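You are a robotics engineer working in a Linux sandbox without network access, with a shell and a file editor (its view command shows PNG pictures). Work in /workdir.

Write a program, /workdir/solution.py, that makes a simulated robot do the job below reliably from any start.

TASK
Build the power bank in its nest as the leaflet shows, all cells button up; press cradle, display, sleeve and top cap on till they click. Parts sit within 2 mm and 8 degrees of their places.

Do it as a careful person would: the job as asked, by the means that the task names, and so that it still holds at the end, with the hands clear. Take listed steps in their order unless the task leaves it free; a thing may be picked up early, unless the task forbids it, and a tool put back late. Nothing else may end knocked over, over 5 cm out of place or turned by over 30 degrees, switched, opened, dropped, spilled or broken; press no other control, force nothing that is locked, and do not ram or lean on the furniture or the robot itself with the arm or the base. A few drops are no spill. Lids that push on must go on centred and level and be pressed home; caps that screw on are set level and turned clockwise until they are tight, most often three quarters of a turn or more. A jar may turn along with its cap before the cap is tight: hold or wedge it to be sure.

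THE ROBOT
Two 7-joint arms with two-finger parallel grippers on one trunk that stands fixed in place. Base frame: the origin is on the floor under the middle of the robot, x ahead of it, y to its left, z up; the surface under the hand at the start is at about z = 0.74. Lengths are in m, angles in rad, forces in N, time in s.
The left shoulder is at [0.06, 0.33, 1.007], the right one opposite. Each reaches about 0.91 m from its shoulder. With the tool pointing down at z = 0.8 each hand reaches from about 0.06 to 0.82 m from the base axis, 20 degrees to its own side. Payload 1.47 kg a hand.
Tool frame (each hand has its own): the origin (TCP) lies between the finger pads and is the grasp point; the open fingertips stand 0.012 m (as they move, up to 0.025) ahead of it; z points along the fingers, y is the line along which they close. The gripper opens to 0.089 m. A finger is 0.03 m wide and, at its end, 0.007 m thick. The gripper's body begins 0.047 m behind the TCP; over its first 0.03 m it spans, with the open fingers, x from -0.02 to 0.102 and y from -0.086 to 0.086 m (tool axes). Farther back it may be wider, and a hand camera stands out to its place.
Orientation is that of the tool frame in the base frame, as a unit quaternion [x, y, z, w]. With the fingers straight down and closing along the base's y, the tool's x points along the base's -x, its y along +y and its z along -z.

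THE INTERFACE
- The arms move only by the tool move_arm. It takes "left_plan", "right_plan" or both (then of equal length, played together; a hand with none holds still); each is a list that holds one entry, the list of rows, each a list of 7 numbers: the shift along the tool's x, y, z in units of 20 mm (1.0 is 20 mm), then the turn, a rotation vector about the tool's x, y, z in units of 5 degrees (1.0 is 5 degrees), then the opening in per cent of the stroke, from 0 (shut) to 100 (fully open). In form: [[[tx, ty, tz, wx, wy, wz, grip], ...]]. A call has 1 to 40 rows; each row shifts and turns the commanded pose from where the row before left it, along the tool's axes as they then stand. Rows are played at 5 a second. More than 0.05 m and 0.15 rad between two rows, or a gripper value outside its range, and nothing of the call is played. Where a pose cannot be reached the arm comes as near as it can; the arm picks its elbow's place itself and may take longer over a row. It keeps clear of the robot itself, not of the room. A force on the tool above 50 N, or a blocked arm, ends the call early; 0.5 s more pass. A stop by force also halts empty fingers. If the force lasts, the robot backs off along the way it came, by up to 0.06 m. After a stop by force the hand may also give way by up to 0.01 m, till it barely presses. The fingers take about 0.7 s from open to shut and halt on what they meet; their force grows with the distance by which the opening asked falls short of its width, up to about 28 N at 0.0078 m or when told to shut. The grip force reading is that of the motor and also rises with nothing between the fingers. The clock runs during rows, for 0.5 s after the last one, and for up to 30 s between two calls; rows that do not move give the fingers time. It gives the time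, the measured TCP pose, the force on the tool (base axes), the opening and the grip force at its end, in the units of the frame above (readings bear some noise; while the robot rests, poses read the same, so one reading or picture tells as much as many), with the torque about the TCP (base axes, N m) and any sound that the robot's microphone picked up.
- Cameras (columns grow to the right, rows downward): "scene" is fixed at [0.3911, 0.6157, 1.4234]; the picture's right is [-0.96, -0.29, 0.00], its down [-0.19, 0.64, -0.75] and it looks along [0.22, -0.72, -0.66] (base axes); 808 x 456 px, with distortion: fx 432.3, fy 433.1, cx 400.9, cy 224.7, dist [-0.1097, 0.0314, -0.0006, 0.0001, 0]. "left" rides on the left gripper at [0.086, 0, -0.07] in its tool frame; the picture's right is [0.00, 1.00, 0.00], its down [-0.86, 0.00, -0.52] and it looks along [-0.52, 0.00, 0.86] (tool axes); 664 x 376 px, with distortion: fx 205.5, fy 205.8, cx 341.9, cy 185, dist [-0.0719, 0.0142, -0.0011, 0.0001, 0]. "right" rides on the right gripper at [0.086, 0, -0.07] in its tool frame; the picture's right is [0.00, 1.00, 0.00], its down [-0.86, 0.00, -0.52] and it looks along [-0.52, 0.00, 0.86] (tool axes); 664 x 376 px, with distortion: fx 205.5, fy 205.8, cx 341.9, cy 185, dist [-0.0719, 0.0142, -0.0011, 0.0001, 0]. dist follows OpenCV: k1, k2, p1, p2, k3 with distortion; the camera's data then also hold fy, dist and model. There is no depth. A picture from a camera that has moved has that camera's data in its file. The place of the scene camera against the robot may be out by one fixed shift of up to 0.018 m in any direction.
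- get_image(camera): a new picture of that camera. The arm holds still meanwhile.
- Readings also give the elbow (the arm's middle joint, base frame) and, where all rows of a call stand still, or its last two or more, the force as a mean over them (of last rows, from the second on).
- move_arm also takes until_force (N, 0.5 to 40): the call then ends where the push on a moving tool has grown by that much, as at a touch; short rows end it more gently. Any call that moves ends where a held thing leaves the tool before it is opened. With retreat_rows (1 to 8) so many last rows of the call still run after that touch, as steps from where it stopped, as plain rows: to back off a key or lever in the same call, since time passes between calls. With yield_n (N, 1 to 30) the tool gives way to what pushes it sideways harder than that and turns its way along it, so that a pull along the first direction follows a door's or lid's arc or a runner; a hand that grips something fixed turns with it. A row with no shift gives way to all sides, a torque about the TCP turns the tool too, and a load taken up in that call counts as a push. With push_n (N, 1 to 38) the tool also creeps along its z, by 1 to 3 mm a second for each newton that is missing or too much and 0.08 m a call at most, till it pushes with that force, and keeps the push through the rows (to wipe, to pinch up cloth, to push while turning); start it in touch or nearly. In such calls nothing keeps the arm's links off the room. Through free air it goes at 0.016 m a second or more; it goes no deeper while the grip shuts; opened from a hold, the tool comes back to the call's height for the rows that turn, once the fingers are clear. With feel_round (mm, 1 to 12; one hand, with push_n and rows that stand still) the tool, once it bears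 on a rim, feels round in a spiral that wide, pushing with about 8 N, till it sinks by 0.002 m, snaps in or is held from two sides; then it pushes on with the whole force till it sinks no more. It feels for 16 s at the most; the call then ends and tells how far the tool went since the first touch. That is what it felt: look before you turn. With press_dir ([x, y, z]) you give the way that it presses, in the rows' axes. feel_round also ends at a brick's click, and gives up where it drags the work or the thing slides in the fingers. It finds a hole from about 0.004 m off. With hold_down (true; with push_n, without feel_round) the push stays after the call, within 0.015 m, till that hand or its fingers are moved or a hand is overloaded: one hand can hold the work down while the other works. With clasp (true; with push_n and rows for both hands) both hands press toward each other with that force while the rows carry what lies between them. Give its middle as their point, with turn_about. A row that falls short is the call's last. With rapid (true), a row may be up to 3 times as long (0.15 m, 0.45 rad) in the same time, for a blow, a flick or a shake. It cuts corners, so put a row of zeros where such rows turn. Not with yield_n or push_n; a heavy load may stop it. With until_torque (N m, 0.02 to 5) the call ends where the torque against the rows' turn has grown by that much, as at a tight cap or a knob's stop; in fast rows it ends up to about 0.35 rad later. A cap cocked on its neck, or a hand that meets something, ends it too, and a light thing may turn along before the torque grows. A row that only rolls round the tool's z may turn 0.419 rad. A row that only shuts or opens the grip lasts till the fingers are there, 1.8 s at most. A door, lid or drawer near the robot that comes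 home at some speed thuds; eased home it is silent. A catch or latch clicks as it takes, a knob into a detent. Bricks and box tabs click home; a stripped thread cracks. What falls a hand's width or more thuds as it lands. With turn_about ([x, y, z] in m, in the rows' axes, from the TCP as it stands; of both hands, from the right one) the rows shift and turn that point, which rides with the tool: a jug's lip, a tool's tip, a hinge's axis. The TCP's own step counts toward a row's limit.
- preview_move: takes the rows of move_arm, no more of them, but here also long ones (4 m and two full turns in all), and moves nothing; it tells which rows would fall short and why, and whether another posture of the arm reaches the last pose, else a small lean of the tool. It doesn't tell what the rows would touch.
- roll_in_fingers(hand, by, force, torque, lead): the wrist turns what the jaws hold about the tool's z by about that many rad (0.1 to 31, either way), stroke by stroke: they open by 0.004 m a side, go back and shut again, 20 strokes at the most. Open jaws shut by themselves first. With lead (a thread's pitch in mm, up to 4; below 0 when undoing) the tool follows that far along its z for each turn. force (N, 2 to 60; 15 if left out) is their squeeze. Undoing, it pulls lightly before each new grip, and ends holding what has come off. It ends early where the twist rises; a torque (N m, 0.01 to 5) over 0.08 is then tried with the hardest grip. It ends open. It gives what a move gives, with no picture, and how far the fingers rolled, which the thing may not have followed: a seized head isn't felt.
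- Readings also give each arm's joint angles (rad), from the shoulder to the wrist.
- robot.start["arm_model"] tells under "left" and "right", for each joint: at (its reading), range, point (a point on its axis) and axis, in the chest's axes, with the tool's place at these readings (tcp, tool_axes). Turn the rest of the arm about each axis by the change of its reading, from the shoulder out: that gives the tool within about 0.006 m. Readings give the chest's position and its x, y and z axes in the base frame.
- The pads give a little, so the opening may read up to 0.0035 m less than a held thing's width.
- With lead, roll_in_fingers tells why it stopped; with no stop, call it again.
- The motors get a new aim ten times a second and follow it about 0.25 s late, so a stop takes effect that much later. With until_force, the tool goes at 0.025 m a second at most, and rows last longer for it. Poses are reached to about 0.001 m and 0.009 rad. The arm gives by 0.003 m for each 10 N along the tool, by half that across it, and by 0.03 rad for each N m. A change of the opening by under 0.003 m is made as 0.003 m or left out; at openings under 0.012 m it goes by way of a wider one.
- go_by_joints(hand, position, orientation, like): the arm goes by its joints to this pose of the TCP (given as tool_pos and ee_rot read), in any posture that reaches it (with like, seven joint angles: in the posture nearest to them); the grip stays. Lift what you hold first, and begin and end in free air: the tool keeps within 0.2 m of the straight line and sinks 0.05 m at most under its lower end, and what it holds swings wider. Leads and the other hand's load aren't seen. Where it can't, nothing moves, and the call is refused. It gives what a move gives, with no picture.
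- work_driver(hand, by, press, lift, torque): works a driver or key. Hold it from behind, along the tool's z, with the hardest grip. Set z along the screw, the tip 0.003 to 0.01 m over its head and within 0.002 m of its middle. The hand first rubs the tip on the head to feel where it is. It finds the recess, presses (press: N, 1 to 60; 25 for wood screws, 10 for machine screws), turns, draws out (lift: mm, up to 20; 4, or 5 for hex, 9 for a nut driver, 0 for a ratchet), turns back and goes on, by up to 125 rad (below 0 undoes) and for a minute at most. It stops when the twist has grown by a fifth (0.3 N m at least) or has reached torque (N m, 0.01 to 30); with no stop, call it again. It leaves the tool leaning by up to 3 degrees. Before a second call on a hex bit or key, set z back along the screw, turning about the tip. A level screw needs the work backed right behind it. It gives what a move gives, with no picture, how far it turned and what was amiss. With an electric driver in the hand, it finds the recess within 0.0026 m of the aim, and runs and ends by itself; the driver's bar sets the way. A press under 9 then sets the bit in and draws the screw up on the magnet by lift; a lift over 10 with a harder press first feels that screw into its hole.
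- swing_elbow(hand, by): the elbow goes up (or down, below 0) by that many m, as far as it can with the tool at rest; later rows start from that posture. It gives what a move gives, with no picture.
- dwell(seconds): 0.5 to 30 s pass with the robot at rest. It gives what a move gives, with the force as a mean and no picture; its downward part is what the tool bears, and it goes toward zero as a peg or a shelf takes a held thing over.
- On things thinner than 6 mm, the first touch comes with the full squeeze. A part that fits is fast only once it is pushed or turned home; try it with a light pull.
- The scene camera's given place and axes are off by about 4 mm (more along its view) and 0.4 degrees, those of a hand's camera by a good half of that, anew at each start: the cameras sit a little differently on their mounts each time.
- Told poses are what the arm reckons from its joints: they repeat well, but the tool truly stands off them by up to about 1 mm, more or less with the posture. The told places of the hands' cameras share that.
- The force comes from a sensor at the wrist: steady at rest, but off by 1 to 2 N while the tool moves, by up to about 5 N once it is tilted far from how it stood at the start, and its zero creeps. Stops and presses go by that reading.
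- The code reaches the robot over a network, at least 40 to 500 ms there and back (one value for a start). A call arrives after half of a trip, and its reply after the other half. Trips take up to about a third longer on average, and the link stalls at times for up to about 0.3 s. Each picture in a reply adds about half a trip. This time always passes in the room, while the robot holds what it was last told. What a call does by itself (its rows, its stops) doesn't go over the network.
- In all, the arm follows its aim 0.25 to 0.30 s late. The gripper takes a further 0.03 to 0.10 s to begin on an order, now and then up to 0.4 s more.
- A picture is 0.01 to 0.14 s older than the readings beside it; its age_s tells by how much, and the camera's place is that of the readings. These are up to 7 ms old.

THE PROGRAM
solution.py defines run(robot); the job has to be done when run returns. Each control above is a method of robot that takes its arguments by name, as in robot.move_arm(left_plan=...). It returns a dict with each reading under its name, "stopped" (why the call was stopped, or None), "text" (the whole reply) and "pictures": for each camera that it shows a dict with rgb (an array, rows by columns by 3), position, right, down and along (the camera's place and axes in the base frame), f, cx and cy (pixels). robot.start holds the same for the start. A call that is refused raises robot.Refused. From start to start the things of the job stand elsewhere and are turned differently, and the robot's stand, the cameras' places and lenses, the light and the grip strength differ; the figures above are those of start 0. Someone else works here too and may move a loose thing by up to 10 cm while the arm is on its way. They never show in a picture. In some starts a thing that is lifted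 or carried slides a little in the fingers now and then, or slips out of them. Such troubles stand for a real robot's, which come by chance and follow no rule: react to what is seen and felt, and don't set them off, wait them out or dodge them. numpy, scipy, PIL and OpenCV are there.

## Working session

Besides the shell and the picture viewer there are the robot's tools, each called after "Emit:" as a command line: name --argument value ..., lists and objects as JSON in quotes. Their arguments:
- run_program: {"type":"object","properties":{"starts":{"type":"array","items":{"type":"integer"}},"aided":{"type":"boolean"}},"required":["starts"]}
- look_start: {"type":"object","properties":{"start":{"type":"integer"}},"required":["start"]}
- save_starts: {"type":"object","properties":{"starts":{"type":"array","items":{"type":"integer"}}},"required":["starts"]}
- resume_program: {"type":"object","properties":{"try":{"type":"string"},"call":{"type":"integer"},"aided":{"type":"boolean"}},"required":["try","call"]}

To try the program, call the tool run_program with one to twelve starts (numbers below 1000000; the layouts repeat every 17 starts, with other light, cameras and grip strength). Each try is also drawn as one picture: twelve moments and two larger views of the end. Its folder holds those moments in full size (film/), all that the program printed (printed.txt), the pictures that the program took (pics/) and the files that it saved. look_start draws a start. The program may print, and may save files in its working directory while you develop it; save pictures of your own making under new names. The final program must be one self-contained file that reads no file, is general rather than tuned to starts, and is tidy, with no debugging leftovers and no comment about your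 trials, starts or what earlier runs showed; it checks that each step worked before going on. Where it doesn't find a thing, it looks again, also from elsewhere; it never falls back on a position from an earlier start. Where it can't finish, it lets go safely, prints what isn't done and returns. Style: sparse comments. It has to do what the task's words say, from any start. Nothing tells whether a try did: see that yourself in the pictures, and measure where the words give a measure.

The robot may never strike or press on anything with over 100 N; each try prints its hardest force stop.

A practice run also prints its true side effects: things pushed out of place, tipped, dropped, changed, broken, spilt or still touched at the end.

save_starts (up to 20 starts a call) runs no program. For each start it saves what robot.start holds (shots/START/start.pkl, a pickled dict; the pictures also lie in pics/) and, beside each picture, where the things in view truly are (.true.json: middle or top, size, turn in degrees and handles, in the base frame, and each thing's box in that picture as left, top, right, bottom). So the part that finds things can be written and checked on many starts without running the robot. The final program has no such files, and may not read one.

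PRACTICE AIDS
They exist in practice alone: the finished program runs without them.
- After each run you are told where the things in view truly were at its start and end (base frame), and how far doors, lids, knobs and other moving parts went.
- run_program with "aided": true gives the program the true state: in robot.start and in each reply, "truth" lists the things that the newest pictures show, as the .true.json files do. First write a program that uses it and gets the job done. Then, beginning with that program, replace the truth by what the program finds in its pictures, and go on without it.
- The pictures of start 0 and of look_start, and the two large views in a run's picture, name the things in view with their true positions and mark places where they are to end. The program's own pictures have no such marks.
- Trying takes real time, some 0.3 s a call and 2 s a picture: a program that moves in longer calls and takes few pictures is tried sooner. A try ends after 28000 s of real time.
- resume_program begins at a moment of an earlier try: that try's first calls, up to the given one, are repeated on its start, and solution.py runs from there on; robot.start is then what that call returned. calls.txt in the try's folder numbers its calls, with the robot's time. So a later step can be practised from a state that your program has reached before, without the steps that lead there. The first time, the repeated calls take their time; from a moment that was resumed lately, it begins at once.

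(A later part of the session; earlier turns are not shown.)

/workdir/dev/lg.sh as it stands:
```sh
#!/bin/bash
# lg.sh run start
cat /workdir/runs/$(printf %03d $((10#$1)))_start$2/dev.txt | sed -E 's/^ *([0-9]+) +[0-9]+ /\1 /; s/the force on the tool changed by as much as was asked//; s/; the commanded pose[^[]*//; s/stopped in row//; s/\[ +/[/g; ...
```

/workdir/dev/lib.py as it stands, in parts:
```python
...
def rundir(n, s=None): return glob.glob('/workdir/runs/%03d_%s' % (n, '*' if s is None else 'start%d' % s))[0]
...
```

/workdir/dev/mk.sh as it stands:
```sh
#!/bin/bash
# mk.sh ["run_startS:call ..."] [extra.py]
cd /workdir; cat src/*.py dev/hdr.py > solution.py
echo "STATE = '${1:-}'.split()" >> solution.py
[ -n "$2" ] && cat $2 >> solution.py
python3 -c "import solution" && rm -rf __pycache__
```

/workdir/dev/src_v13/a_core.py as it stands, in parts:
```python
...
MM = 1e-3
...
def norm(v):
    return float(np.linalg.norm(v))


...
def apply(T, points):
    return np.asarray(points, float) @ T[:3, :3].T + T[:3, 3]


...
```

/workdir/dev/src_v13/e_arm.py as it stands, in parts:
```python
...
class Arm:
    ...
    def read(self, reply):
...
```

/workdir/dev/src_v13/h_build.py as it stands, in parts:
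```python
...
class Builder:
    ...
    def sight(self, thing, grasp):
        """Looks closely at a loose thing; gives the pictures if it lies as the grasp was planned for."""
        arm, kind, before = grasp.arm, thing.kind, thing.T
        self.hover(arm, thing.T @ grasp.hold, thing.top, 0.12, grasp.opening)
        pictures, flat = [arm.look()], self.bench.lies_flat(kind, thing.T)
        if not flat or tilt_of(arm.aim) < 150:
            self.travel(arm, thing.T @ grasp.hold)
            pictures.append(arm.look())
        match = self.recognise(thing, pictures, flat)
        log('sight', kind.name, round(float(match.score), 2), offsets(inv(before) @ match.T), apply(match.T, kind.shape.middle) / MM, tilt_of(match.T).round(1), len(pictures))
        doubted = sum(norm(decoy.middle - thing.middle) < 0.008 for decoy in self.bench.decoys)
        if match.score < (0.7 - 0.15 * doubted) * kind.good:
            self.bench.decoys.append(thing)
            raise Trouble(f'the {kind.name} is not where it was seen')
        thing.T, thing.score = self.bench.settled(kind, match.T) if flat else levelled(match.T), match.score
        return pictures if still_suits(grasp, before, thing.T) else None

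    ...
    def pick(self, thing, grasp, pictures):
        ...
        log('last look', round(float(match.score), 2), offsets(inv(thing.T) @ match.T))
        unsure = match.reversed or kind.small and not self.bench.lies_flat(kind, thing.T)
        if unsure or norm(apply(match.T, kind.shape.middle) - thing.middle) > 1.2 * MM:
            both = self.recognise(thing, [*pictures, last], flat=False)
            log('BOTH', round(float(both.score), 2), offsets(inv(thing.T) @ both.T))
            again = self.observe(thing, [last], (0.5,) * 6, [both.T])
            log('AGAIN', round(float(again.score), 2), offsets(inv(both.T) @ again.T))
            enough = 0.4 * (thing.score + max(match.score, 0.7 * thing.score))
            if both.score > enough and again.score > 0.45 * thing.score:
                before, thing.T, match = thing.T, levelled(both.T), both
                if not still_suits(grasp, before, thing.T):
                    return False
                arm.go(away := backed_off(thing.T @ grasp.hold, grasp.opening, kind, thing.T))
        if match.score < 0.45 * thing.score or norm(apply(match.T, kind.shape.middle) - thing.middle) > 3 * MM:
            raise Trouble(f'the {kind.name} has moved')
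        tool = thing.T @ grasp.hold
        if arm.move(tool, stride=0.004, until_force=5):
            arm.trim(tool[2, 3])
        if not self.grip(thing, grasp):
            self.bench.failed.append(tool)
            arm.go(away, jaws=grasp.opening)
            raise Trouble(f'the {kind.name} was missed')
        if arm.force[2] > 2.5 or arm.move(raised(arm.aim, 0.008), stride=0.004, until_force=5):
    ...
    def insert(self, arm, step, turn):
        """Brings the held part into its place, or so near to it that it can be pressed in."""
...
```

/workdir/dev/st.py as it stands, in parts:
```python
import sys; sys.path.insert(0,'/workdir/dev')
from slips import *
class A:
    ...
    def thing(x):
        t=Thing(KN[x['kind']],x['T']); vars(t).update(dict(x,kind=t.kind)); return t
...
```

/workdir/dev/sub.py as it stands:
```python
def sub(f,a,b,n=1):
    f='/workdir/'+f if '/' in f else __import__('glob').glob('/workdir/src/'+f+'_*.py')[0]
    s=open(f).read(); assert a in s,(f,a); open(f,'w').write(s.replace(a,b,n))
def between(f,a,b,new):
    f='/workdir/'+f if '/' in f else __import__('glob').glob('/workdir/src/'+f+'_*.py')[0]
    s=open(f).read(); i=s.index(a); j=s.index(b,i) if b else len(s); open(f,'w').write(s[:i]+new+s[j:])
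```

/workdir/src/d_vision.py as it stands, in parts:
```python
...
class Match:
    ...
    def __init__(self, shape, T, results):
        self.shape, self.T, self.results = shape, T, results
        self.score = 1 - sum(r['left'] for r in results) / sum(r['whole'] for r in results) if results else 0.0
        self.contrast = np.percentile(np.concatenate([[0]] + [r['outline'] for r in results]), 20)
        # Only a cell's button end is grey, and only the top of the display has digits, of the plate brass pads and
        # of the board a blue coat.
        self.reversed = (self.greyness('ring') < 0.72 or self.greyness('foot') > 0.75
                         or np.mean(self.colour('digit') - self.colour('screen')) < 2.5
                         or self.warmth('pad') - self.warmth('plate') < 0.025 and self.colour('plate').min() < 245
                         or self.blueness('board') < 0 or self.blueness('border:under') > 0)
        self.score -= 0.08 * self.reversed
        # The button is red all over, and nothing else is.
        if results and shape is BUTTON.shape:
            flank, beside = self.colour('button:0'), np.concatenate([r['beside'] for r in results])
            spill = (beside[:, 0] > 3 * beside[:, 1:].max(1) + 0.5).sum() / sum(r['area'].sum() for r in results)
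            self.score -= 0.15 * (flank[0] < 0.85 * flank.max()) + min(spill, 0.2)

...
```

```bash
cd /workdir; python3 - <<'E'
import sys; sys.path.insert(0,'/workdir/dev')
from sub import *
sub('d',"""        self.contrast = np.percentile(np.concatenate([[0]] + [r['outline'] for r in results]), 20)
""","""        outline = np.concatenate([[0]] + [r['outline'] for r in results])
        self.contrast, self.faint = np.percentile(outline, 20), np.median(outline) < 7
""")
sub('h',"        if match.score < (0.7 - 0.15 * doubted) * kind.good:","        if match.score < (0.7 - 0.15 * doubted) * kind.good or match.faint:")
sub('h',"            if both.score > enough and again.score > 0.45 * thing.score:","            if both.score > enough and again.score > 0.45 * thing.score and not again.faint:")
sub('h',"""        if match.score < 0.45 * thing.score or norm(apply(match.T, kind.shape.middle) - thing.middle) > 3 * MM:
""","""        shifted = norm(apply(match.T, kind.shape.middle) - thing.middle) > 3 * MM
        if shifted or match.faint or match.score < 0.45 * thing.score:
""")
E
W=135 dev/lg.sh 58 141 | awk '/STEP 17 /{p=1} p' | head -12; cat > /tmp/c13.py <<'E'
import sys; sys.path.insert(0,'/workdir/dev')
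from st import *
for c,name,kw,r in read(rundir(58,141)):
    if 930<=c<=935: print(c,name,r.get('left_tool_pos'),r.get('left_opening'),r.get('left_contact_force'),r.get('right_tool_pos'),r.get('right_opening'),[(t['centre'],t['tilt'],t['yaw']) for t in r.get('truth',[]) if 'top cap' in t['name']])
E
python3 /tmp/c13.py
```

```text
925 == STEP 17 top cap cpu 257
925 TESTFLIP plan top cap 180 2 10.032077217837912
930 sight top cap 0.59 [-0.29 -0.75 1.06 -0.6 0.39 -0.06] [457.34 40.77 753.69] 0.7 2
932 last look 0.53 [-0.56 0.48 -0.31 -0.14 0.52 0.19]
934 gripped 38.0 [0.83 0.62 -2.74] [-0.2 -0.7 3.1]
935 TROUBLE the top cap was missed
968 HUNT top cap True 0.59 [460.48 42.21 752.01] 0 [460.73 42.38 752.63] 0.0
968 == STEP 17 top cap cpu 288
968 grasp left direct 1.0 [-0. 0. 29.05] 0 47
973 sight top cap 0.51 [0.79 0.07 1.44 -0.13 -1.17 -0.07] [461.12 41.85 754.06] 1.2 2
975 last look 0.51 [0.24 -0.26 -0.16 0.16 -0.82 -0.17]
977 gripped 46.8 [0.52 0.29 -0.12] [-0.3 -0.5 0.1]
930 get_image None None None None None []
931 move_arm [0.2708, 0.4209, 1.0575] 0.0528 [0.0, -0.1, -0.2] [0.457, 0.0413, 0.7888] 0.0577 []
932 get_image None None None None None []
933 move_arm [0.2708, 0.4209, 1.0575] 0.0528 [0.0, -0.3, -0.1] [0.4567, 0.0409, 0.7804] 0.0577 []
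934 move_arm [0.2708, 0.4209, 1.0575] 0.0528 [-0.3, -0.5, -0.2] [0.4574, 0.0418, 0.7829] 0.038 []
935 move_arm [0.2708, 0.4209, 1.0575] 0.0528 [-0.2, -0.5, -0.2] [0.4572, 0.0409, 0.7884] 0.058 []
```

```bash
cd /workdir; cat src/*.py > /tmp/all.py; python3 dev/flake.py /tmp/all.py | grep -v "{'log'}"; awk 'length>120 && !/log\(/' /tmp/all.py | head; rm -rf dev/src_v14; cp -r src dev/src_v14; dev/mk.sh
```

```text
unused []
unused methods []
unused attrs set()
```

Emit:
run_program --starts '[142,143,144,145,146,147,148,149,150,151,152,153]'

```text
start 142: the program ran to its end; ended at 904 s after 524 calls; force stops 0; side effects: none; picture: runs/059_start142/film.png
truly, at the start (base frame, m): contact plate middle [0.495, 0.195, 0.755], turned -90.0 degrees; lithium cell middle [0.698, 0.216, 0.778], turned -67.0 degrees; lithium cell middle [0.715, 0.063, 0.778], turned -131.0 degrees; lithium cell middle [0.59, -0.033, 0.778], turned 87.0 degrees; lithium cell middle [0.614, -0.232, 0.778], turned -30.0 degrees; lithium cell middle [0.677, 0.022, 0.778], turned 168.0 degrees; lithium cell middle [0.723, -0.009, 0.778], turned -115.0 degrees; lithium cell middle [0.578, -0.08, 0.778], turned 116.0 degrees; lithium cell middle [0.658, -0.255, 0.778], turned 108.0 degrees; cell spacer middle [0.651, 0.136, 0.756], turned 93.0 degrees; contact bar middle [0.485, 0.32, 0.758], turned -90.0 degrees; contact bar middle [0.53, 0.32, 0.758], turned -90.0 degrees; charging board middle [0.6, 0.32, 0.76], turned -90.0 degrees; cell cradle middle [0.57, 0.195, 0.76], turned -90.0 degrees; charge display middle [0.651, 0.319, 0.751], turned -166.0 degrees; metal sleeve middle [0.445, 0.039, 0.769], turned 170.0 degrees
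truly, at the end (base frame, m): lithium cell middle [0.559, 0.035, 0.791], turned 26.0 degrees; lithium cell middle [0.579, 0.035, 0.791], turned 156.0 degrees; cell spacer middle [0.569, 0.066, 0.825], turned 89.0 degrees; charging board middle [0.57, 0.066, 0.837], turned -91.0 degrees; cell cradle middle [0.57, 0.066, 0.771], turned -91.0 degrees; charge display middle [0.57, 0.06, 0.838], turned 89.0 degrees; metal sleeve middle [0.569, 0.066, 0.797], turned 89.0 degrees; top cap middle [0.569, 0.066, 0.841], turned -91.0 degrees; power bank base middle [0.569, 0.066, 0.755], turned -90.0 degrees; green work board middle [0.589, 0.065, 0.752], turned -90.0 degrees
the contact bar slipped out of the fingers; looking again
the power bank is built

start 143: the program ran to its end; ended at 1414 s after 748 calls; force stops 0; side effects: none; picture: runs/059_start143/film.png
truly, at the start (base frame, m): contact plate middle [0.495, 0.195, 0.755], turned -90.0 degrees; lithium cell middle [0.682, 0.147, 0.778], turned -170.0 degrees; lithium cell middle [0.608, -0.038, 0.778], turned 54.0 degrees; lithium cell middle [0.589, -0.134, 0.778], turned 159.0 degrees; lithium cell middle [0.584, -0.18, 0.778], turned 116.0 degrees; lithium cell middle [0.7, 0.183, 0.778], turned 116.0 degrees; lithium cell middle [0.737, -0.041, 0.778], turned -132.0 degrees; lithium cell middle [0.619, -0.009, 0.778], turned 18.0 degrees; lithium cell middle [0.719, -0.256, 0.778], turned 4.0 degrees; cell spacer middle [0.613, 0.215, 0.756], turned -32.0 degrees; contact bar middle [0.485, 0.32, 0.758], turned -90.0 degrees; contact bar middle [0.53, 0.32, 0.758], turned -90.0 degrees; charging board middle [0.6, 0.32, 0.76], turned -90.0 degrees; power button cap middle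 [0.617, 0.107, 0.751], turned -55.0 degrees; cell cradle middle [0.696, 0.073, 0.76], turned 7.0 degrees; charge display middle [0.641, 0.4, 0.751], turned -166.0 degrees
truly, at the end (base frame, m): charging board middle [0.569, 0.065, 0.837], turned -90.0 degrees; power button cap middle [0.57, 0.036, 0.838], turned -144.0 degrees; charge display middle [0.569, 0.059, 0.838], turned 90.0 degrees; metal sleeve middle [0.57, 0.065, 0.797], turned -90.0 degrees; top cap middle [0.57, 0.065, 0.841], turned -90.0 degrees; power bank base middle [0.57, 0.065, 0.755], turned -90.0 degrees; green work board middle [0.59, 0.065, 0.752], turned -90.0 degrees
the cell slipped out of the fingers; looking again
the contact bar slipped out of the fingers; looking again
the contact bar slipped out of the fingers; looking again
the sleeve slipped out of the fingers; looking again
the power bank is built

start 144: the program ran to its end; ended at 899 s after 462 calls; force stops 0; side effects: none; picture: runs/059_start144/film.png
truly, at the start (base frame, m): contact plate middle [0.545, 0.095, 0.755], turned -90.0 degrees; lithium cell middle [0.786, -0.137, 0.778], turned 116.0 degrees; lithium cell middle [0.789, -0.183, 0.778], turned -142.0 degrees; lithium cell middle [0.644, -0.201, 0.778], turned -144.0 degrees; lithium cell middle [0.7, -0.261, 0.778], turned -90.0 degrees; lithium cell middle [0.632, -0.158, 0.778], turned 171.0 degrees; lithium cell middle [0.709, -0.096, 0.778], turned 75.0 degrees; lithium cell middle [0.775, -0.038, 0.778], turned -56.0 degrees; lithium cell middle [0.663, -0.362, 0.778], turned 7.0 degrees; cell spacer middle [0.738, 0.039, 0.756], turned 45.0 degrees; contact bar middle [0.535, 0.22, 0.758], turned -90.0 degrees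; contact bar middle [0.58, 0.22, 0.758], turned -90.0 degrees; charging board middle [0.65, 0.22, 0.76], turned -90.0 degrees; power button cap middle [0.646, -0.103, 0.751], turned -88.0 degrees; cell cradle middle [0.644, 0.074, 0.76], turned 70.0 degrees; charge display middle [0.759, 0.29, 0.751], turned 44.0 degrees
truly, at the end (base frame, m): charging board middle [0.62, -0.035, 0.837], turned -90.0 degrees; cell cradle middle [0.62, -0.035, 0.77], turned 90.0 degrees; charge display middle [0.62, -0.041, 0.838], turned 91.0 degrees; metal sleeve middle [0.62, -0.035, 0.797], turned 90.0 degrees; top cap middle [0.62, -0.035, 0.841], turned -90.0 degrees
the power bank is built

start 145: the program ran to its end; ended at 935 s after 505 calls; force stops 0; side effects: none; picture: runs/059_start145/film.png
truly, at the start (base frame, m): contact plate middle [0.495, 0.095, 0.755], turned -90.0 degrees; lithium cell middle [0.602, -0.176, 0.778], turned 123.0 degrees; lithium cell middle [0.566, -0.253, 0.778], turned -76.0 degrees; lithium cell middle [0.654, -0.034, 0.778], turned 113.0 degrees; lithium cell middle [0.596, -0.291, 0.778], turned 165.0 degrees; lithium cell middle [0.717, 0.073, 0.778], turned 141.0 degrees; lithium cell middle [0.626, -0.246, 0.778], turned -157.0 degrees; lithium cell middle [0.7, -0.027, 0.778], turned -41.0 degrees; lithium cell middle [0.706, -0.338, 0.778], turned -69.0 degrees; cell spacer middle [0.654, 0.077, 0.756], turned 101.0 degrees; contact bar middle [0.485, 0.22, 0.758], turned -90.0 degrees; contact bar middle [0.53, 0.22, 0.758], turned -90.0 degrees; charging board middle [0.6, 0.22, 0.76], turned -90.0 degrees; power button cap middle [0.657, 0.0, 0.751], turned 58.0 degrees; cell cradle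 middle [0.549, 0.117, 0.76], turned -90.0 degrees; charge display middle [0.565, 0.31, 0.749], turned -136.0 degrees
truly, at the end (base frame, m): metal sleeve middle [0.57, -0.035, 0.797], turned 90.0 degrees; top cap middle [0.57, -0.035, 0.841], turned -91.0 degrees; power bank base middle [0.57, -0.035, 0.755], turned -90.0 degrees
the button is not home; looking again
the power bank is built

start 146: the program ran to its end; ended at 1305 s after 594 calls; force stops 0; side effects: none; picture: runs/059_start146/film.png
truly, at the start (base frame, m): contact plate middle [0.495, 0.145, 0.755], turned -90.0 degrees; lithium cell middle [0.673, -0.21, 0.781], turned 20.0 degrees; lithium cell middle [0.605, -0.117, 0.778], turned 24.0 degrees; lithium cell middle [0.731, -0.098, 0.778], turned 130.0 degrees; lithium cell middle [0.731, -0.28, 0.778], turned -61.0 degrees; lithium cell middle [0.643, 0.057, 0.778], turned -56.0 degrees; lithium cell middle [0.573, -0.195, 0.778], turned 29.0 degrees; lithium cell middle [0.732, -0.183, 0.778], turned -69.0 degrees; lithium cell middle [0.559, -0.28, 0.778], turned 131.0 degrees; cell spacer middle [0.703, 0.177, 0.756], turned 147.0 degrees; contact bar middle [0.485, 0.27, 0.758], turned -90.0 degrees; contact bar middle [0.53, 0.27, 0.758], turned -90.0 degrees; charging board middle [0.6, 0.27, 0.76], turned -90.0 degrees; power button cap middle [0.642, -0.019, 0.751], turned -10.0 degrees; cell cradle middle [0.572, 0.166, 0.76], turned 47.0 degrees; charge display middle [0.597, 0.354, 0.751], turned -142.0 degrees
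truly, at the end (base frame, m): charging board middle [0.568, 0.014, 0.837], turned -90.0 degrees; power button cap middle [0.568, -0.016, 0.838], turned -91.0 degrees; charge display middle [0.568, 0.008, 0.838], turned 90.0 degrees; metal sleeve middle [0.567, 0.014, 0.797], turned 90.0 degrees; top cap middle [0.567, 0.014, 0.841], turned -91.0 degrees; power bank base middle [0.567, 0.014, 0.755], turned -90.0 degrees
the cell slipped out of the fingers; looking again
the power bank is built

start 147: the program ran to its end; ended at 988 s after 540 calls; force stops 0; side effects: none; picture: runs/059_start147/film.png
truly, at the start (base frame, m): contact plate middle [0.495, 0.095, 0.755], turned -90.0 degrees; lithium cell middle [0.698, -0.074, 0.778], turned -65.0 degrees; lithium cell middle [0.67, -0.027, 0.778], turned 118.0 degrees; lithium cell middle [0.564, -0.251, 0.778], turned -117.0 degrees; lithium cell middle [0.642, -0.335, 0.778], turned 79.0 degrees; lithium cell middle [0.692, 0.016, 0.778], turned 20.0 degrees; lithium cell middle [0.643, -0.07, 0.778], turned -130.0 degrees; lithium cell middle [0.717, -0.03, 0.778], turned -160.0 degrees; lithium cell middle [0.606, -0.32, 0.778], turned -101.0 degrees; cell spacer middle [0.69, 0.087, 0.756], turned 170.0 degrees; contact bar middle [0.485, 0.22, 0.758], turned -90.0 degrees; contact bar middle [0.53, 0.22, 0.758], turned -90.0 degrees; charging board middle [0.6, 0.22, 0.76], turned -90.0 degrees; power button cap middle [0.617, -0.009, 0.751], turned -63.0 degrees; cell cradle middle [0.589, 0.123, 0.76], turned 108.0 degrees; charge display middle [0.704, 0.222, 0.751], turned 148.0 degrees
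truly, at the end (base frame, m): charging board middle [0.57, -0.034, 0.837], turned -90.0 degrees; charge display middle [0.57, -0.04, 0.838], turned 90.0 degrees; metal sleeve middle [0.571, -0.034, 0.797], turned 90.0 degrees; top cap middle [0.571, -0.034, 0.841], turned -90.0 degrees; power bank base middle [0.571, -0.034, 0.755], turned -90.0 degrees
the display slipped out of the fingers; looking again
the power bank is built

start 148: the program ran to its end; ended at 1223 s after 624 calls; force stops 0; side effects: none; picture: runs/059_start148/film.png
truly, at the start (base frame, m): contact plate middle [0.495, 0.145, 0.755], turned -90.0 degrees; lithium cell middle [0.556, -0.083, 0.778], turned -123.0 degrees; lithium cell middle [0.762, -0.024, 0.77], turned -13.0 degrees; lithium cell middle [0.574, -0.139, 0.778], turned 155.0 degrees; lithium cell middle [0.687, -0.26, 0.778], turned 178.0 degrees; lithium cell middle [0.688, 0.074, 0.778], turned -128.0 degrees; lithium cell middle [0.638, -0.04, 0.778], turned 47.0 degrees; lithium cell middle [0.738, 0.045, 0.778], turned -179.0 degrees; lithium cell middle [0.598, -0.268, 0.778], turned -55.0 degrees; cell spacer middle [0.701, 0.184, 0.756], turned -36.0 degrees; contact bar middle [0.485, 0.27, 0.758], turned -90.0 degrees; contact bar middle [0.53, 0.27, 0.758], turned -90.0 degrees; charging board middle [0.6, 0.27, 0.76], turned -90.0 degrees; power button cap middle [0.649, 0.071, 0.751], turned 156.0 degrees; cell cradle middle [0.57, 0.145, 0.76], turned -90.0 degrees; charge display middle [0.655, 0.281, 0.751], turned -173.0 degrees
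truly, at the end (base frame, m): cell spacer middle [0.57, 0.015, 0.825], turned -89.0 degrees; charging board middle [0.57, 0.015, 0.837], turned -89.0 degrees; power button cap middle [0.571, -0.014, 0.838], turned 108.0 degrees; cell cradle middle [0.57, 0.015, 0.77], turned -90.0 degrees; charge display middle [0.57, 0.009, 0.838], turned 91.0 degrees; metal sleeve middle [0.57, 0.015, 0.797], turned 91.0 degrees; top cap middle [0.57, 0.015, 0.841], turned -89.0 degrees; power bank base middle [0.57, 0.015, 0.755], turned -90.0 degrees
the cell slipped out of the fingers; looking again
the contact bar slipped out of the fingers; looking again
the contact bar was missed; looking again
the power bank is built

start 149: the program ran to its end; ended at 1210 s after 685 calls; force stops 0; side effects: none; picture: runs/059_start149/film.png
truly, at the start (base frame, m): contact plate middle [0.545, 0.045, 0.755], turned -90.0 degrees; lithium cell middle [0.626, -0.19, 0.778], turned 23.0 degrees; lithium cell middle [0.64, -0.249, 0.778], turned -82.0 degrees; lithium cell middle [0.759, -0.131, 0.778], turned 54.0 degrees; lithium cell middle [0.643, -0.392, 0.778], turned -3.0 degrees; lithium cell middle [0.707, -0.073, 0.778], turned -50.0 degrees; lithium cell middle [0.66, -0.301, 0.778], turned -15.0 degrees; lithium cell middle [0.716, -0.017, 0.778], turned 75.0 degrees; lithium cell middle [0.783, -0.321, 0.778], turned -123.0 degrees; cell spacer middle [0.744, 0.064, 0.756], turned -115.0 degrees; contact bar middle [0.535, 0.17, 0.758], turned -90.0 degrees; contact bar middle [0.58, 0.17, 0.758], turned -90.0 degrees; charging board middle [0.65, 0.17, 0.76], turned -90.0 degrees; cell cradle middle [0.644, 0.072, 0.76], turned -101.0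 degrees; charge display middle [0.727, 0.233, 0.751], turned -86.0 degrees; metal sleeve middle [0.457, -0.186, 0.767], turned 85.0 degrees
truly, at the end (base frame, m): cell spacer middle [0.62, -0.084, 0.825], turned -90.0 degrees; charging board middle [0.62, -0.085, 0.837], turned -90.0 degrees; power button cap middle [0.62, -0.114, 0.838], turned -92.0 degrees; cell cradle middle [0.62, -0.084, 0.77], turned -90.0 degrees; charge display middle [0.62, -0.091, 0.838], turned -90.0 degrees; metal sleeve middle [0.62, -0.084, 0.797], turned 90.0 degrees; top cap middle [0.62, -0.084, 0.841], turned -90.0 degrees
the cell was missed; looking again
the contact bar slipped out of the fingers; looking again
the contact bar was missed; looking again
the sleeve was missed; looking again
the power bank is built

start 150: the program ran to its end; ended at 913 s after 463 calls; force stops 0; side effects: none; picture: runs/059_start150/film.png
truly, at the start (base frame, m): contact plate middle [0.495, 0.095, 0.755], turned -90.0 degrees; lithium cell middle [0.734, 0.079, 0.778], turned -127.0 degrees; lithium cell middle [0.725, -0.051, 0.778], turned 130.0 degrees; lithium cell middle [0.58, -0.126, 0.778], turned 54.0 degrees; lithium cell middle [0.7, -0.343, 0.778], turned -163.0 degrees; lithium cell middle [0.622, -0.258, 0.778], turned -154.0 degrees; lithium cell middle [0.718, -0.104, 0.778], turned 72.0 degrees; lithium cell middle [0.636, 0.022, 0.778], turned -157.0 degrees; lithium cell middle [0.754, -0.324, 0.772], turned 111.0 degrees; cell spacer middle [0.634, -0.055, 0.756], turned 89.0 degrees; contact bar middle [0.485, 0.22, 0.758], turned -90.0 degrees; contact bar middle [0.53, 0.22, 0.758], turned -90.0 degrees; charging board middle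 [0.6, 0.22, 0.76], turned -90.0 degrees; power button cap middle [0.581, 0.159, 0.751], turned -46.0 degrees; cell cradle middle [0.57, 0.095, 0.76], turned -90.0 degrees; charge display middle [0.579, 0.302, 0.751], turned -42.0 degrees
truly, at the end (base frame, m): lithium cell middle [0.56, -0.066, 0.791], turned -90.0 degrees; lithium cell middle [0.58, -0.066, 0.791], turned 135.0 degrees; cell spacer middle [0.57, -0.035, 0.825], turned 90.0 degrees; charging board middle [0.57, -0.035, 0.837], turned -90.0 degrees; cell cradle middle [0.57, -0.035, 0.77], turned -90.0 degrees; charge display middle [0.57, -0.041, 0.838], turned -90.0 degrees; metal sleeve middle [0.57, -0.035, 0.797], turned 90.0 degrees; top cap middle [0.57, -0.035, 0.841], turned -90.0 degrees; power bank base middle [0.57, -0.035, 0.755], turned -90.0 degrees
the power bank is built

start 151: the program ran to its end; ended at 850 s after 503 calls; force stops 0; side effects: none; picture: runs/059_start151/film.png
truly, at the start (base frame, m): contact plate middle [0.495, 0.195, 0.755], turned -90.0 degrees; lithium cell middle [0.554, -0.087, 0.778], turned 111.0 degrees; lithium cell middle [0.692, 0.014, 0.778], turned 92.0 degrees; lithium cell middle [0.562, -0.051, 0.778], turned 162.0 degrees; lithium cell middle [0.739, -0.176, 0.778], turned -146.0 degrees; lithium cell middle [0.59, -0.089, 0.778], turned 86.0 degrees; lithium cell middle [0.731, -0.029, 0.778], turned 20.0 degrees; lithium cell middle [0.629, 0.1, 0.778], turned 104.0 degrees; lithium cell middle [0.647, -0.199, 0.778], turned -46.0 degrees; cell spacer middle [0.712, 0.144, 0.756], turned -71.0 degrees; contact bar middle [0.485, 0.32, 0.758], turned -90.0 degrees; contact bar middle [0.53, 0.32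, 0.758], turned -90.0 degrees; charging board middle [0.6, 0.32, 0.76], turned -90.0 degrees; cell cradle middle [0.57, 0.195, 0.76], turned -90.0 degrees; charge display middle [0.72, 0.367, 0.751], turned 115.0 degrees; metal sleeve middle [0.477, 0.017, 0.769], turned -164.0 degrees
truly, at the end (base frame, m): charging board middle [0.57, 0.065, 0.837], turned -90.0 degrees; power button cap middle [0.57, 0.036, 0.838], turned 18.0 degrees; charge display middle [0.57, 0.059, 0.838], turned 91.0 degrees; metal sleeve middle [0.57, 0.065, 0.797], turned 90.0 degrees; top cap middle [0.57, 0.065, 0.841], turned -90.0 degrees; power bank base middle [0.57, 0.065, 0.755], turned -90.0 degrees; green work board middle [0.59, 0.065, 0.752], turned -90.0 degrees
the power bank is built

start 152: the program ran to its end; ended at 745 s after 444 calls; force stops 0; side effects: none; picture: runs/059_start152/film.png
truly, at the start (base frame, m): contact plate middle [0.545, 0.195, 0.755], turned -90.0 degrees; lithium cell middle [0.746, 0.195, 0.778], turned -103.0 degrees; lithium cell middle [0.625, -0.087, 0.778], turned -12.0 degrees; lithium cell middle [0.778, 0.019, 0.778], turned -60.0 degrees; lithium cell middle [0.765, -0.252, 0.778], turned 154.0 degrees; lithium cell middle [0.731, 0.01, 0.778], turned -119.0 degrees; lithium cell middle [0.783, 0.107, 0.778], turned 99.0 degrees; lithium cell middle [0.615, -0.009, 0.778], turned -135.0 degrees; lithium cell middle [0.685, -0.257, 0.778], turned -172.0 degrees; cell spacer middle [0.709, 0.097, 0.756], turned 156.0 degrees; contact bar middle [0.535, 0.32, 0.758], turned -90.0 degrees; contact bar middle [0.58, 0.32, 0.758], turned -90.0 degrees; charging board middle [0.65, 0.32, 0.76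], turned -90.0 degrees; power button cap middle [0.66, 0.19, 0.751], turned 173.0 degrees; cell cradle middle [0.62, 0.195, 0.76], turned -90.0 degrees; charge display middle [0.707, 0.4, 0.751], turned -37.0 degrees
truly, at the end (base frame, m): charging board middle [0.621, 0.065, 0.837], turned -90.0 degrees; power button cap middle [0.622, 0.037, 0.839], turned 22.0 degrees; charge display middle [0.621, 0.059, 0.838], turned -91.0 degrees; metal sleeve middle [0.62, 0.065, 0.797], turned 90.0 degrees; top cap middle [0.62, 0.065, 0.841], turned -90.0 degrees
the power bank is built

start 153: the program ran to its end; ended at 1030 s after 556 calls; force stops 0; side effects: none; picture: runs/059_start153/film.png
truly, at the start (base frame, m): contact plate middle [0.545, 0.095, 0.755], turned -90.0 degrees; lithium cell middle [0.636, -0.116, 0.778], turned -35.0 degrees; lithium cell middle [0.765, -0.083, 0.778], turned 90.0 degrees; lithium cell middle [0.702, -0.06, 0.778], turned 75.0 degrees; lithium cell middle [0.727, -0.321, 0.778], turned -96.0 degrees; lithium cell middle [0.611, -0.195, 0.778], turned 100.0 degrees; lithium cell middle [0.675, -0.224, 0.778], turned -164.0 degrees; lithium cell middle [0.777, -0.048, 0.778], turned -34.0 degrees; lithium cell middle [0.688, -0.343, 0.778], turned 12.0 degrees; cell spacer middle [0.702, 0.056, 0.756], turned 105.0 degrees; contact bar middle [0.535, 0.22, 0.758], turned -90.0 degrees; contact bar middle [0.58, 0.22, 0.758], turned -90.0 degrees; charging board middle [0.65, 0.22, 0.76], turned -90.0 degrees; power button cap middle [0.786, 0.185, 0.751], turned -137.0 degrees; cell cradle middle [0.62, 0.095, 0.76], turned -90.0 degrees; charge display middle [0.626, 0.318, 0.745],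 turned 22.0 degrees
truly, at the end (base frame, m): lithium cell middle [0.61, -0.066, 0.791], turned -113.0 degrees; charging board middle [0.62, -0.034, 0.837], turned -89.0 degrees; cell cradle middle [0.62, -0.034, 0.77], turned -89.0 degrees; charge display middle [0.62, -0.04, 0.838], turned 91.0 degrees; metal sleeve middle [0.62, -0.034, 0.797], turned 91.0 degrees; top cap middle [0.62, -0.034, 0.841], turned -89.0 degrees
the cell slipped out of the fingers; looking again
the cell slipped out of the fingers; looking again
the power bank is built
```

```bash
cd /workdir; cat dev/audit.py; python3 dev/audit.py 59 142,.569,.066 143,.570,.065 144,.620,-.035 145,.570,-.035 146,.568,.014 147,.571,-.034 148,.570,.015 149,.620,-.084 150,.570,-.035 151,.570,.065 152,.620,.065 153,.620,-.034
```

```text
import sys; sys.path.insert(0,'/workdir/dev')
from lib import *
def stack(x,y,n):
    S=[Thing(BASE,shift(x,y,0.746)@spin('z',-90))]
    for st in STEPS[:n]:
        sup,=(t for t in S if t.kind is st.support); S.append(Thing(st.kind,sup.T@pose(np.multiply(st.place,MM))))
    return S
def one(a):
    n,s,x,y=a; d=rundir(n,s); P=[]
    for f in sorted(glob.glob(d+'/pics/*.json'),key=lambda f:int(os.path.basename(f).split('_')[0])):
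        j=json.load(open(f))
        if 'scene' in f: continue
        F=told(j); v=apply(inv(F),np.array([x,y,.83]))
        if norm(v)<.2 and v[2]>.7*norm(v) and np.hypot(F[0,3]-x,F[1,3]-y)<.1:
            j['rgb']=cv2.imread(f[:-4]+'png')[:,:,::-1]; p=Picture(j,F@inv(CAMERA),CAMERA,.03); p.f=f; P.append(p)
    out=[]; S=stack(x,y,18); T=S[0].T
    def colour(p,pts):
        v=apply(inv(p.frame),np.array(pts)); uv=(v[:,:2]/v[:,2:]*p.focal+p.centre).round().astype(int).clip(0,(663,375))
        return 255*(p.light[uv[:,1],uv[:,0]]/255)**(1/GAMMA)
    at=lambda pts:apply(T,np.array(pts)*MM)
    gold=lambda p:np.sort((colour(p,at([(a,b,11.8) for a,b in SITES]))@(1,0,-1)))[2:].mean()
    cells=lambda p:np.sort(colour(p,at([(a,b,77.5) for a,b in SITES])).min(1))[1]+np.sort(colour(p,at([(a+8.3,b,77) for a,b in SITES]))@(-1,1,0))[3]
    bars=lambda p:np.sort(colour(p,at([(a,b,79) for a in (-33,-20,20,33) for b in (-10,10)]))@(1,0,-1))[0]
    red=lambda p:colour(p,[S[16].top])[0]@(1,-.5,-.5)+.5*min(np.sort(colour(p,at([(a,b,87.2) for a in (-30,0,15,30) for b in (-14,14)]))@(-1,0,1))[1],25)
    i1=int(np.argmax([gold(p) for p in P[:25]])); i3=int(np.argmax([bars(p) for p in P])); i4=int(np.argmax([red(p) for p in P]))
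    i2=i1+int(np.argmax([fit(merged(S[3:11],T),T,[p],(2,2,2,0,0,1),rounds=2).score if k>i3-i1-22 else 0 for k,p in enumerate(P[i1:i3])]))
    for i,sh in ((i1,S[1:2]),(i2,S[3:11]),(i3,S[11:14]),(i4,S[14:17]),(len(P)-1,S[18:])):
        im=np.ascontiguousarray(overlay(P[i],merged(sh,T),T,size=210,lines=False))
        cv2.putText(im,'%d %s'%(s,os.path.basename(P[i].f)[:-5]),(2,12),0,.45,(255,255,0),1); out.append(im)
    return out
if __name__=='__main__':
    n=int(sys.argv[1]); A=[(n,*[t(v) for t,v in zip((int,float,float),a.split(','))]) for a in sys.argv[2:]]
    R=multiprocessing.Pool(2).map(one,A,1)
    for k in range(0,len(R),6): sheet([r[j] for j in range(5) for r in R[k:k+6]],'/tmp/audit%d.png'%(k//6),cols=len(R[k:k+6]))multiprocessing.pool.RemoteTraceback: 
"""
Traceback (most recent call last):
  File "/workdir/dev/audit.py", line 27, in one
    i2=i1+int(np.argmax([fit(merged(S[3:11],T),T,[p],(2,2,2,0,0,1),rounds=2).score if k>i3-i1-22 else 0 for k,p in enumerate(P[i1:i3])]))
              ~~~~~~~~~^^^^^^^^^^^^^^^^^^^^^^^^^^^^^^^^^^^^^^^^^^^^^^^^^^^^^^^^^^^^^^^^^^^^^^^^^^^^^^^^^^^^^^^^^^^^^^^^^^^^^^^^^^^^^^^^^
ValueError: attempt to get argmax of an empty sequence
"""

The above exception was the direct cause of the following exception:

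Traceback (most recent call last):
  File "/workdir/dev/audit.py", line 34, in <module>
    R=multiprocessing.Pool(2).map(one,A,1)
ValueError: attempt to get argmax of an empty sequence
```

View /tmp/audit0.png

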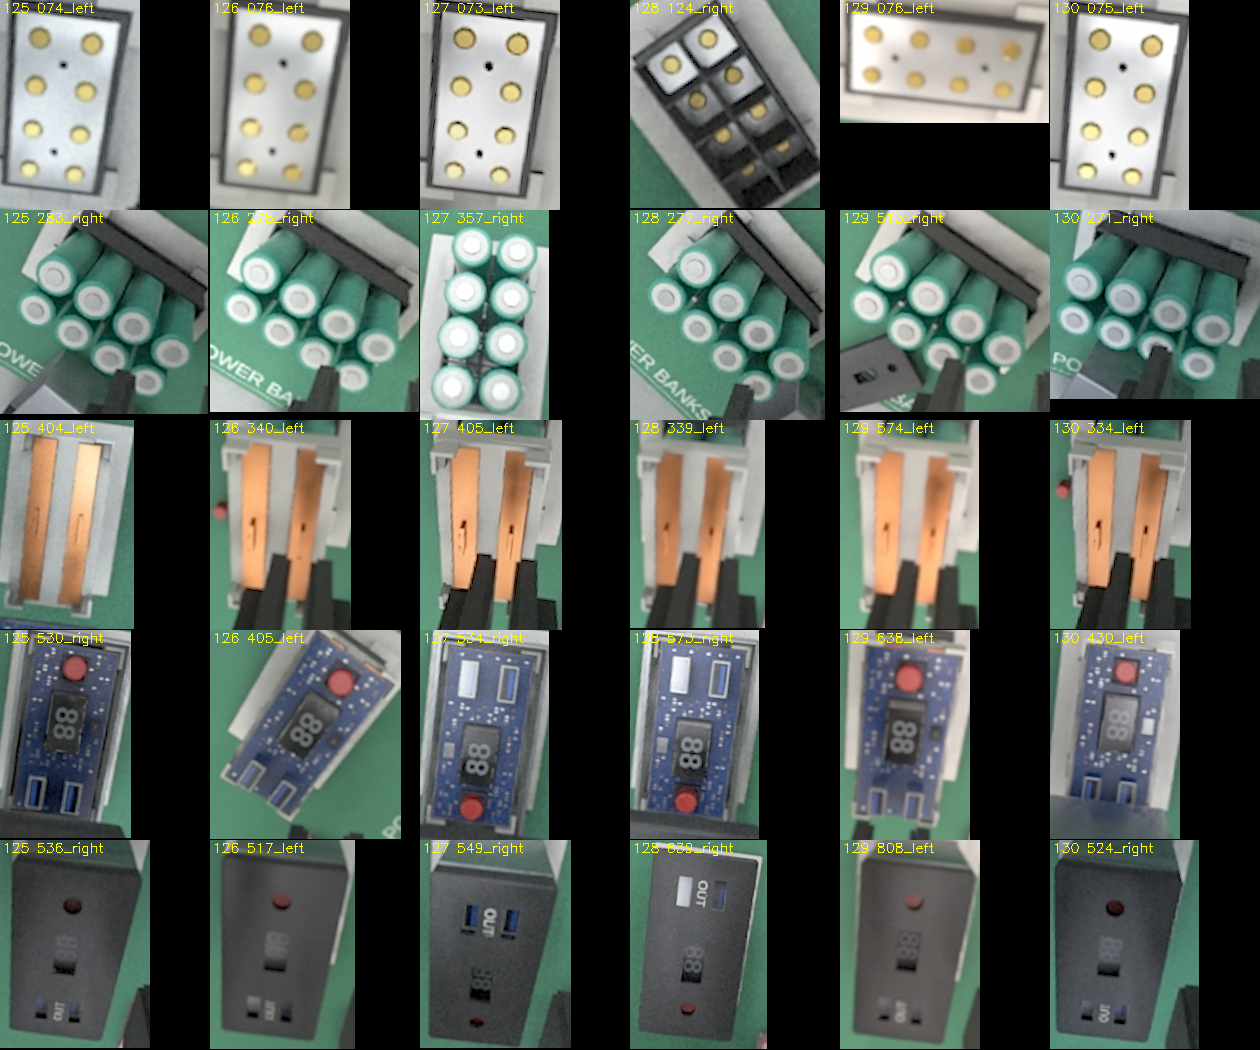

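View /tmp/audit1.png

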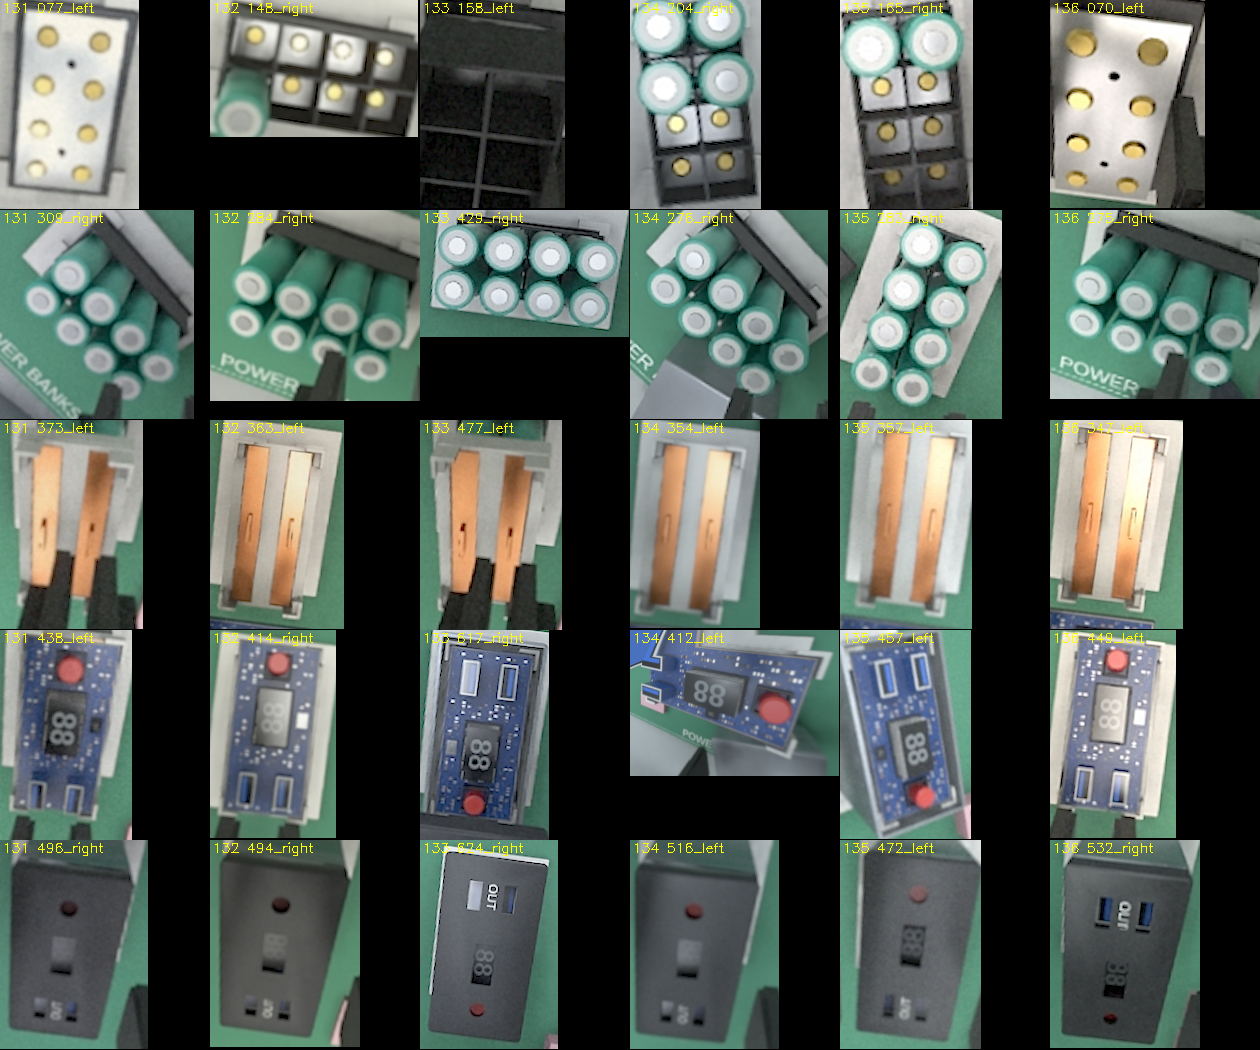

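```bash
cd /workdir; rm -f /tmp/audit*.png; python3 - <<'E'
import sys; sys.path.insert(0,'/workdir/dev')
from sub import *
sub('dev/audit.py',"i3=int(np.argmax([bars(p) for p in P]));","i3=30+int(np.argmax([bars(p) for p in P[30:]]));")
sub('dev/audit.py',"    n=int(sys.argv[1]);","    os.system('rm -f /tmp/audit*.png'); n=int(sys.argv[1]);")
E
python3 dev/audit.py 59 142,.569,.066 143,.570,.065 144,.620,-.035 145,.570,-.035 146,.568,.014 147,.571,-.034 148,.570,.015 149,.620,-.084 150,.570,-.035 151,.570,.065 152,.620,.065 153,.620,-.034; ls /tmp/audit*
```

```text
/tmp/audit0.png
/tmp/audit1.png
```

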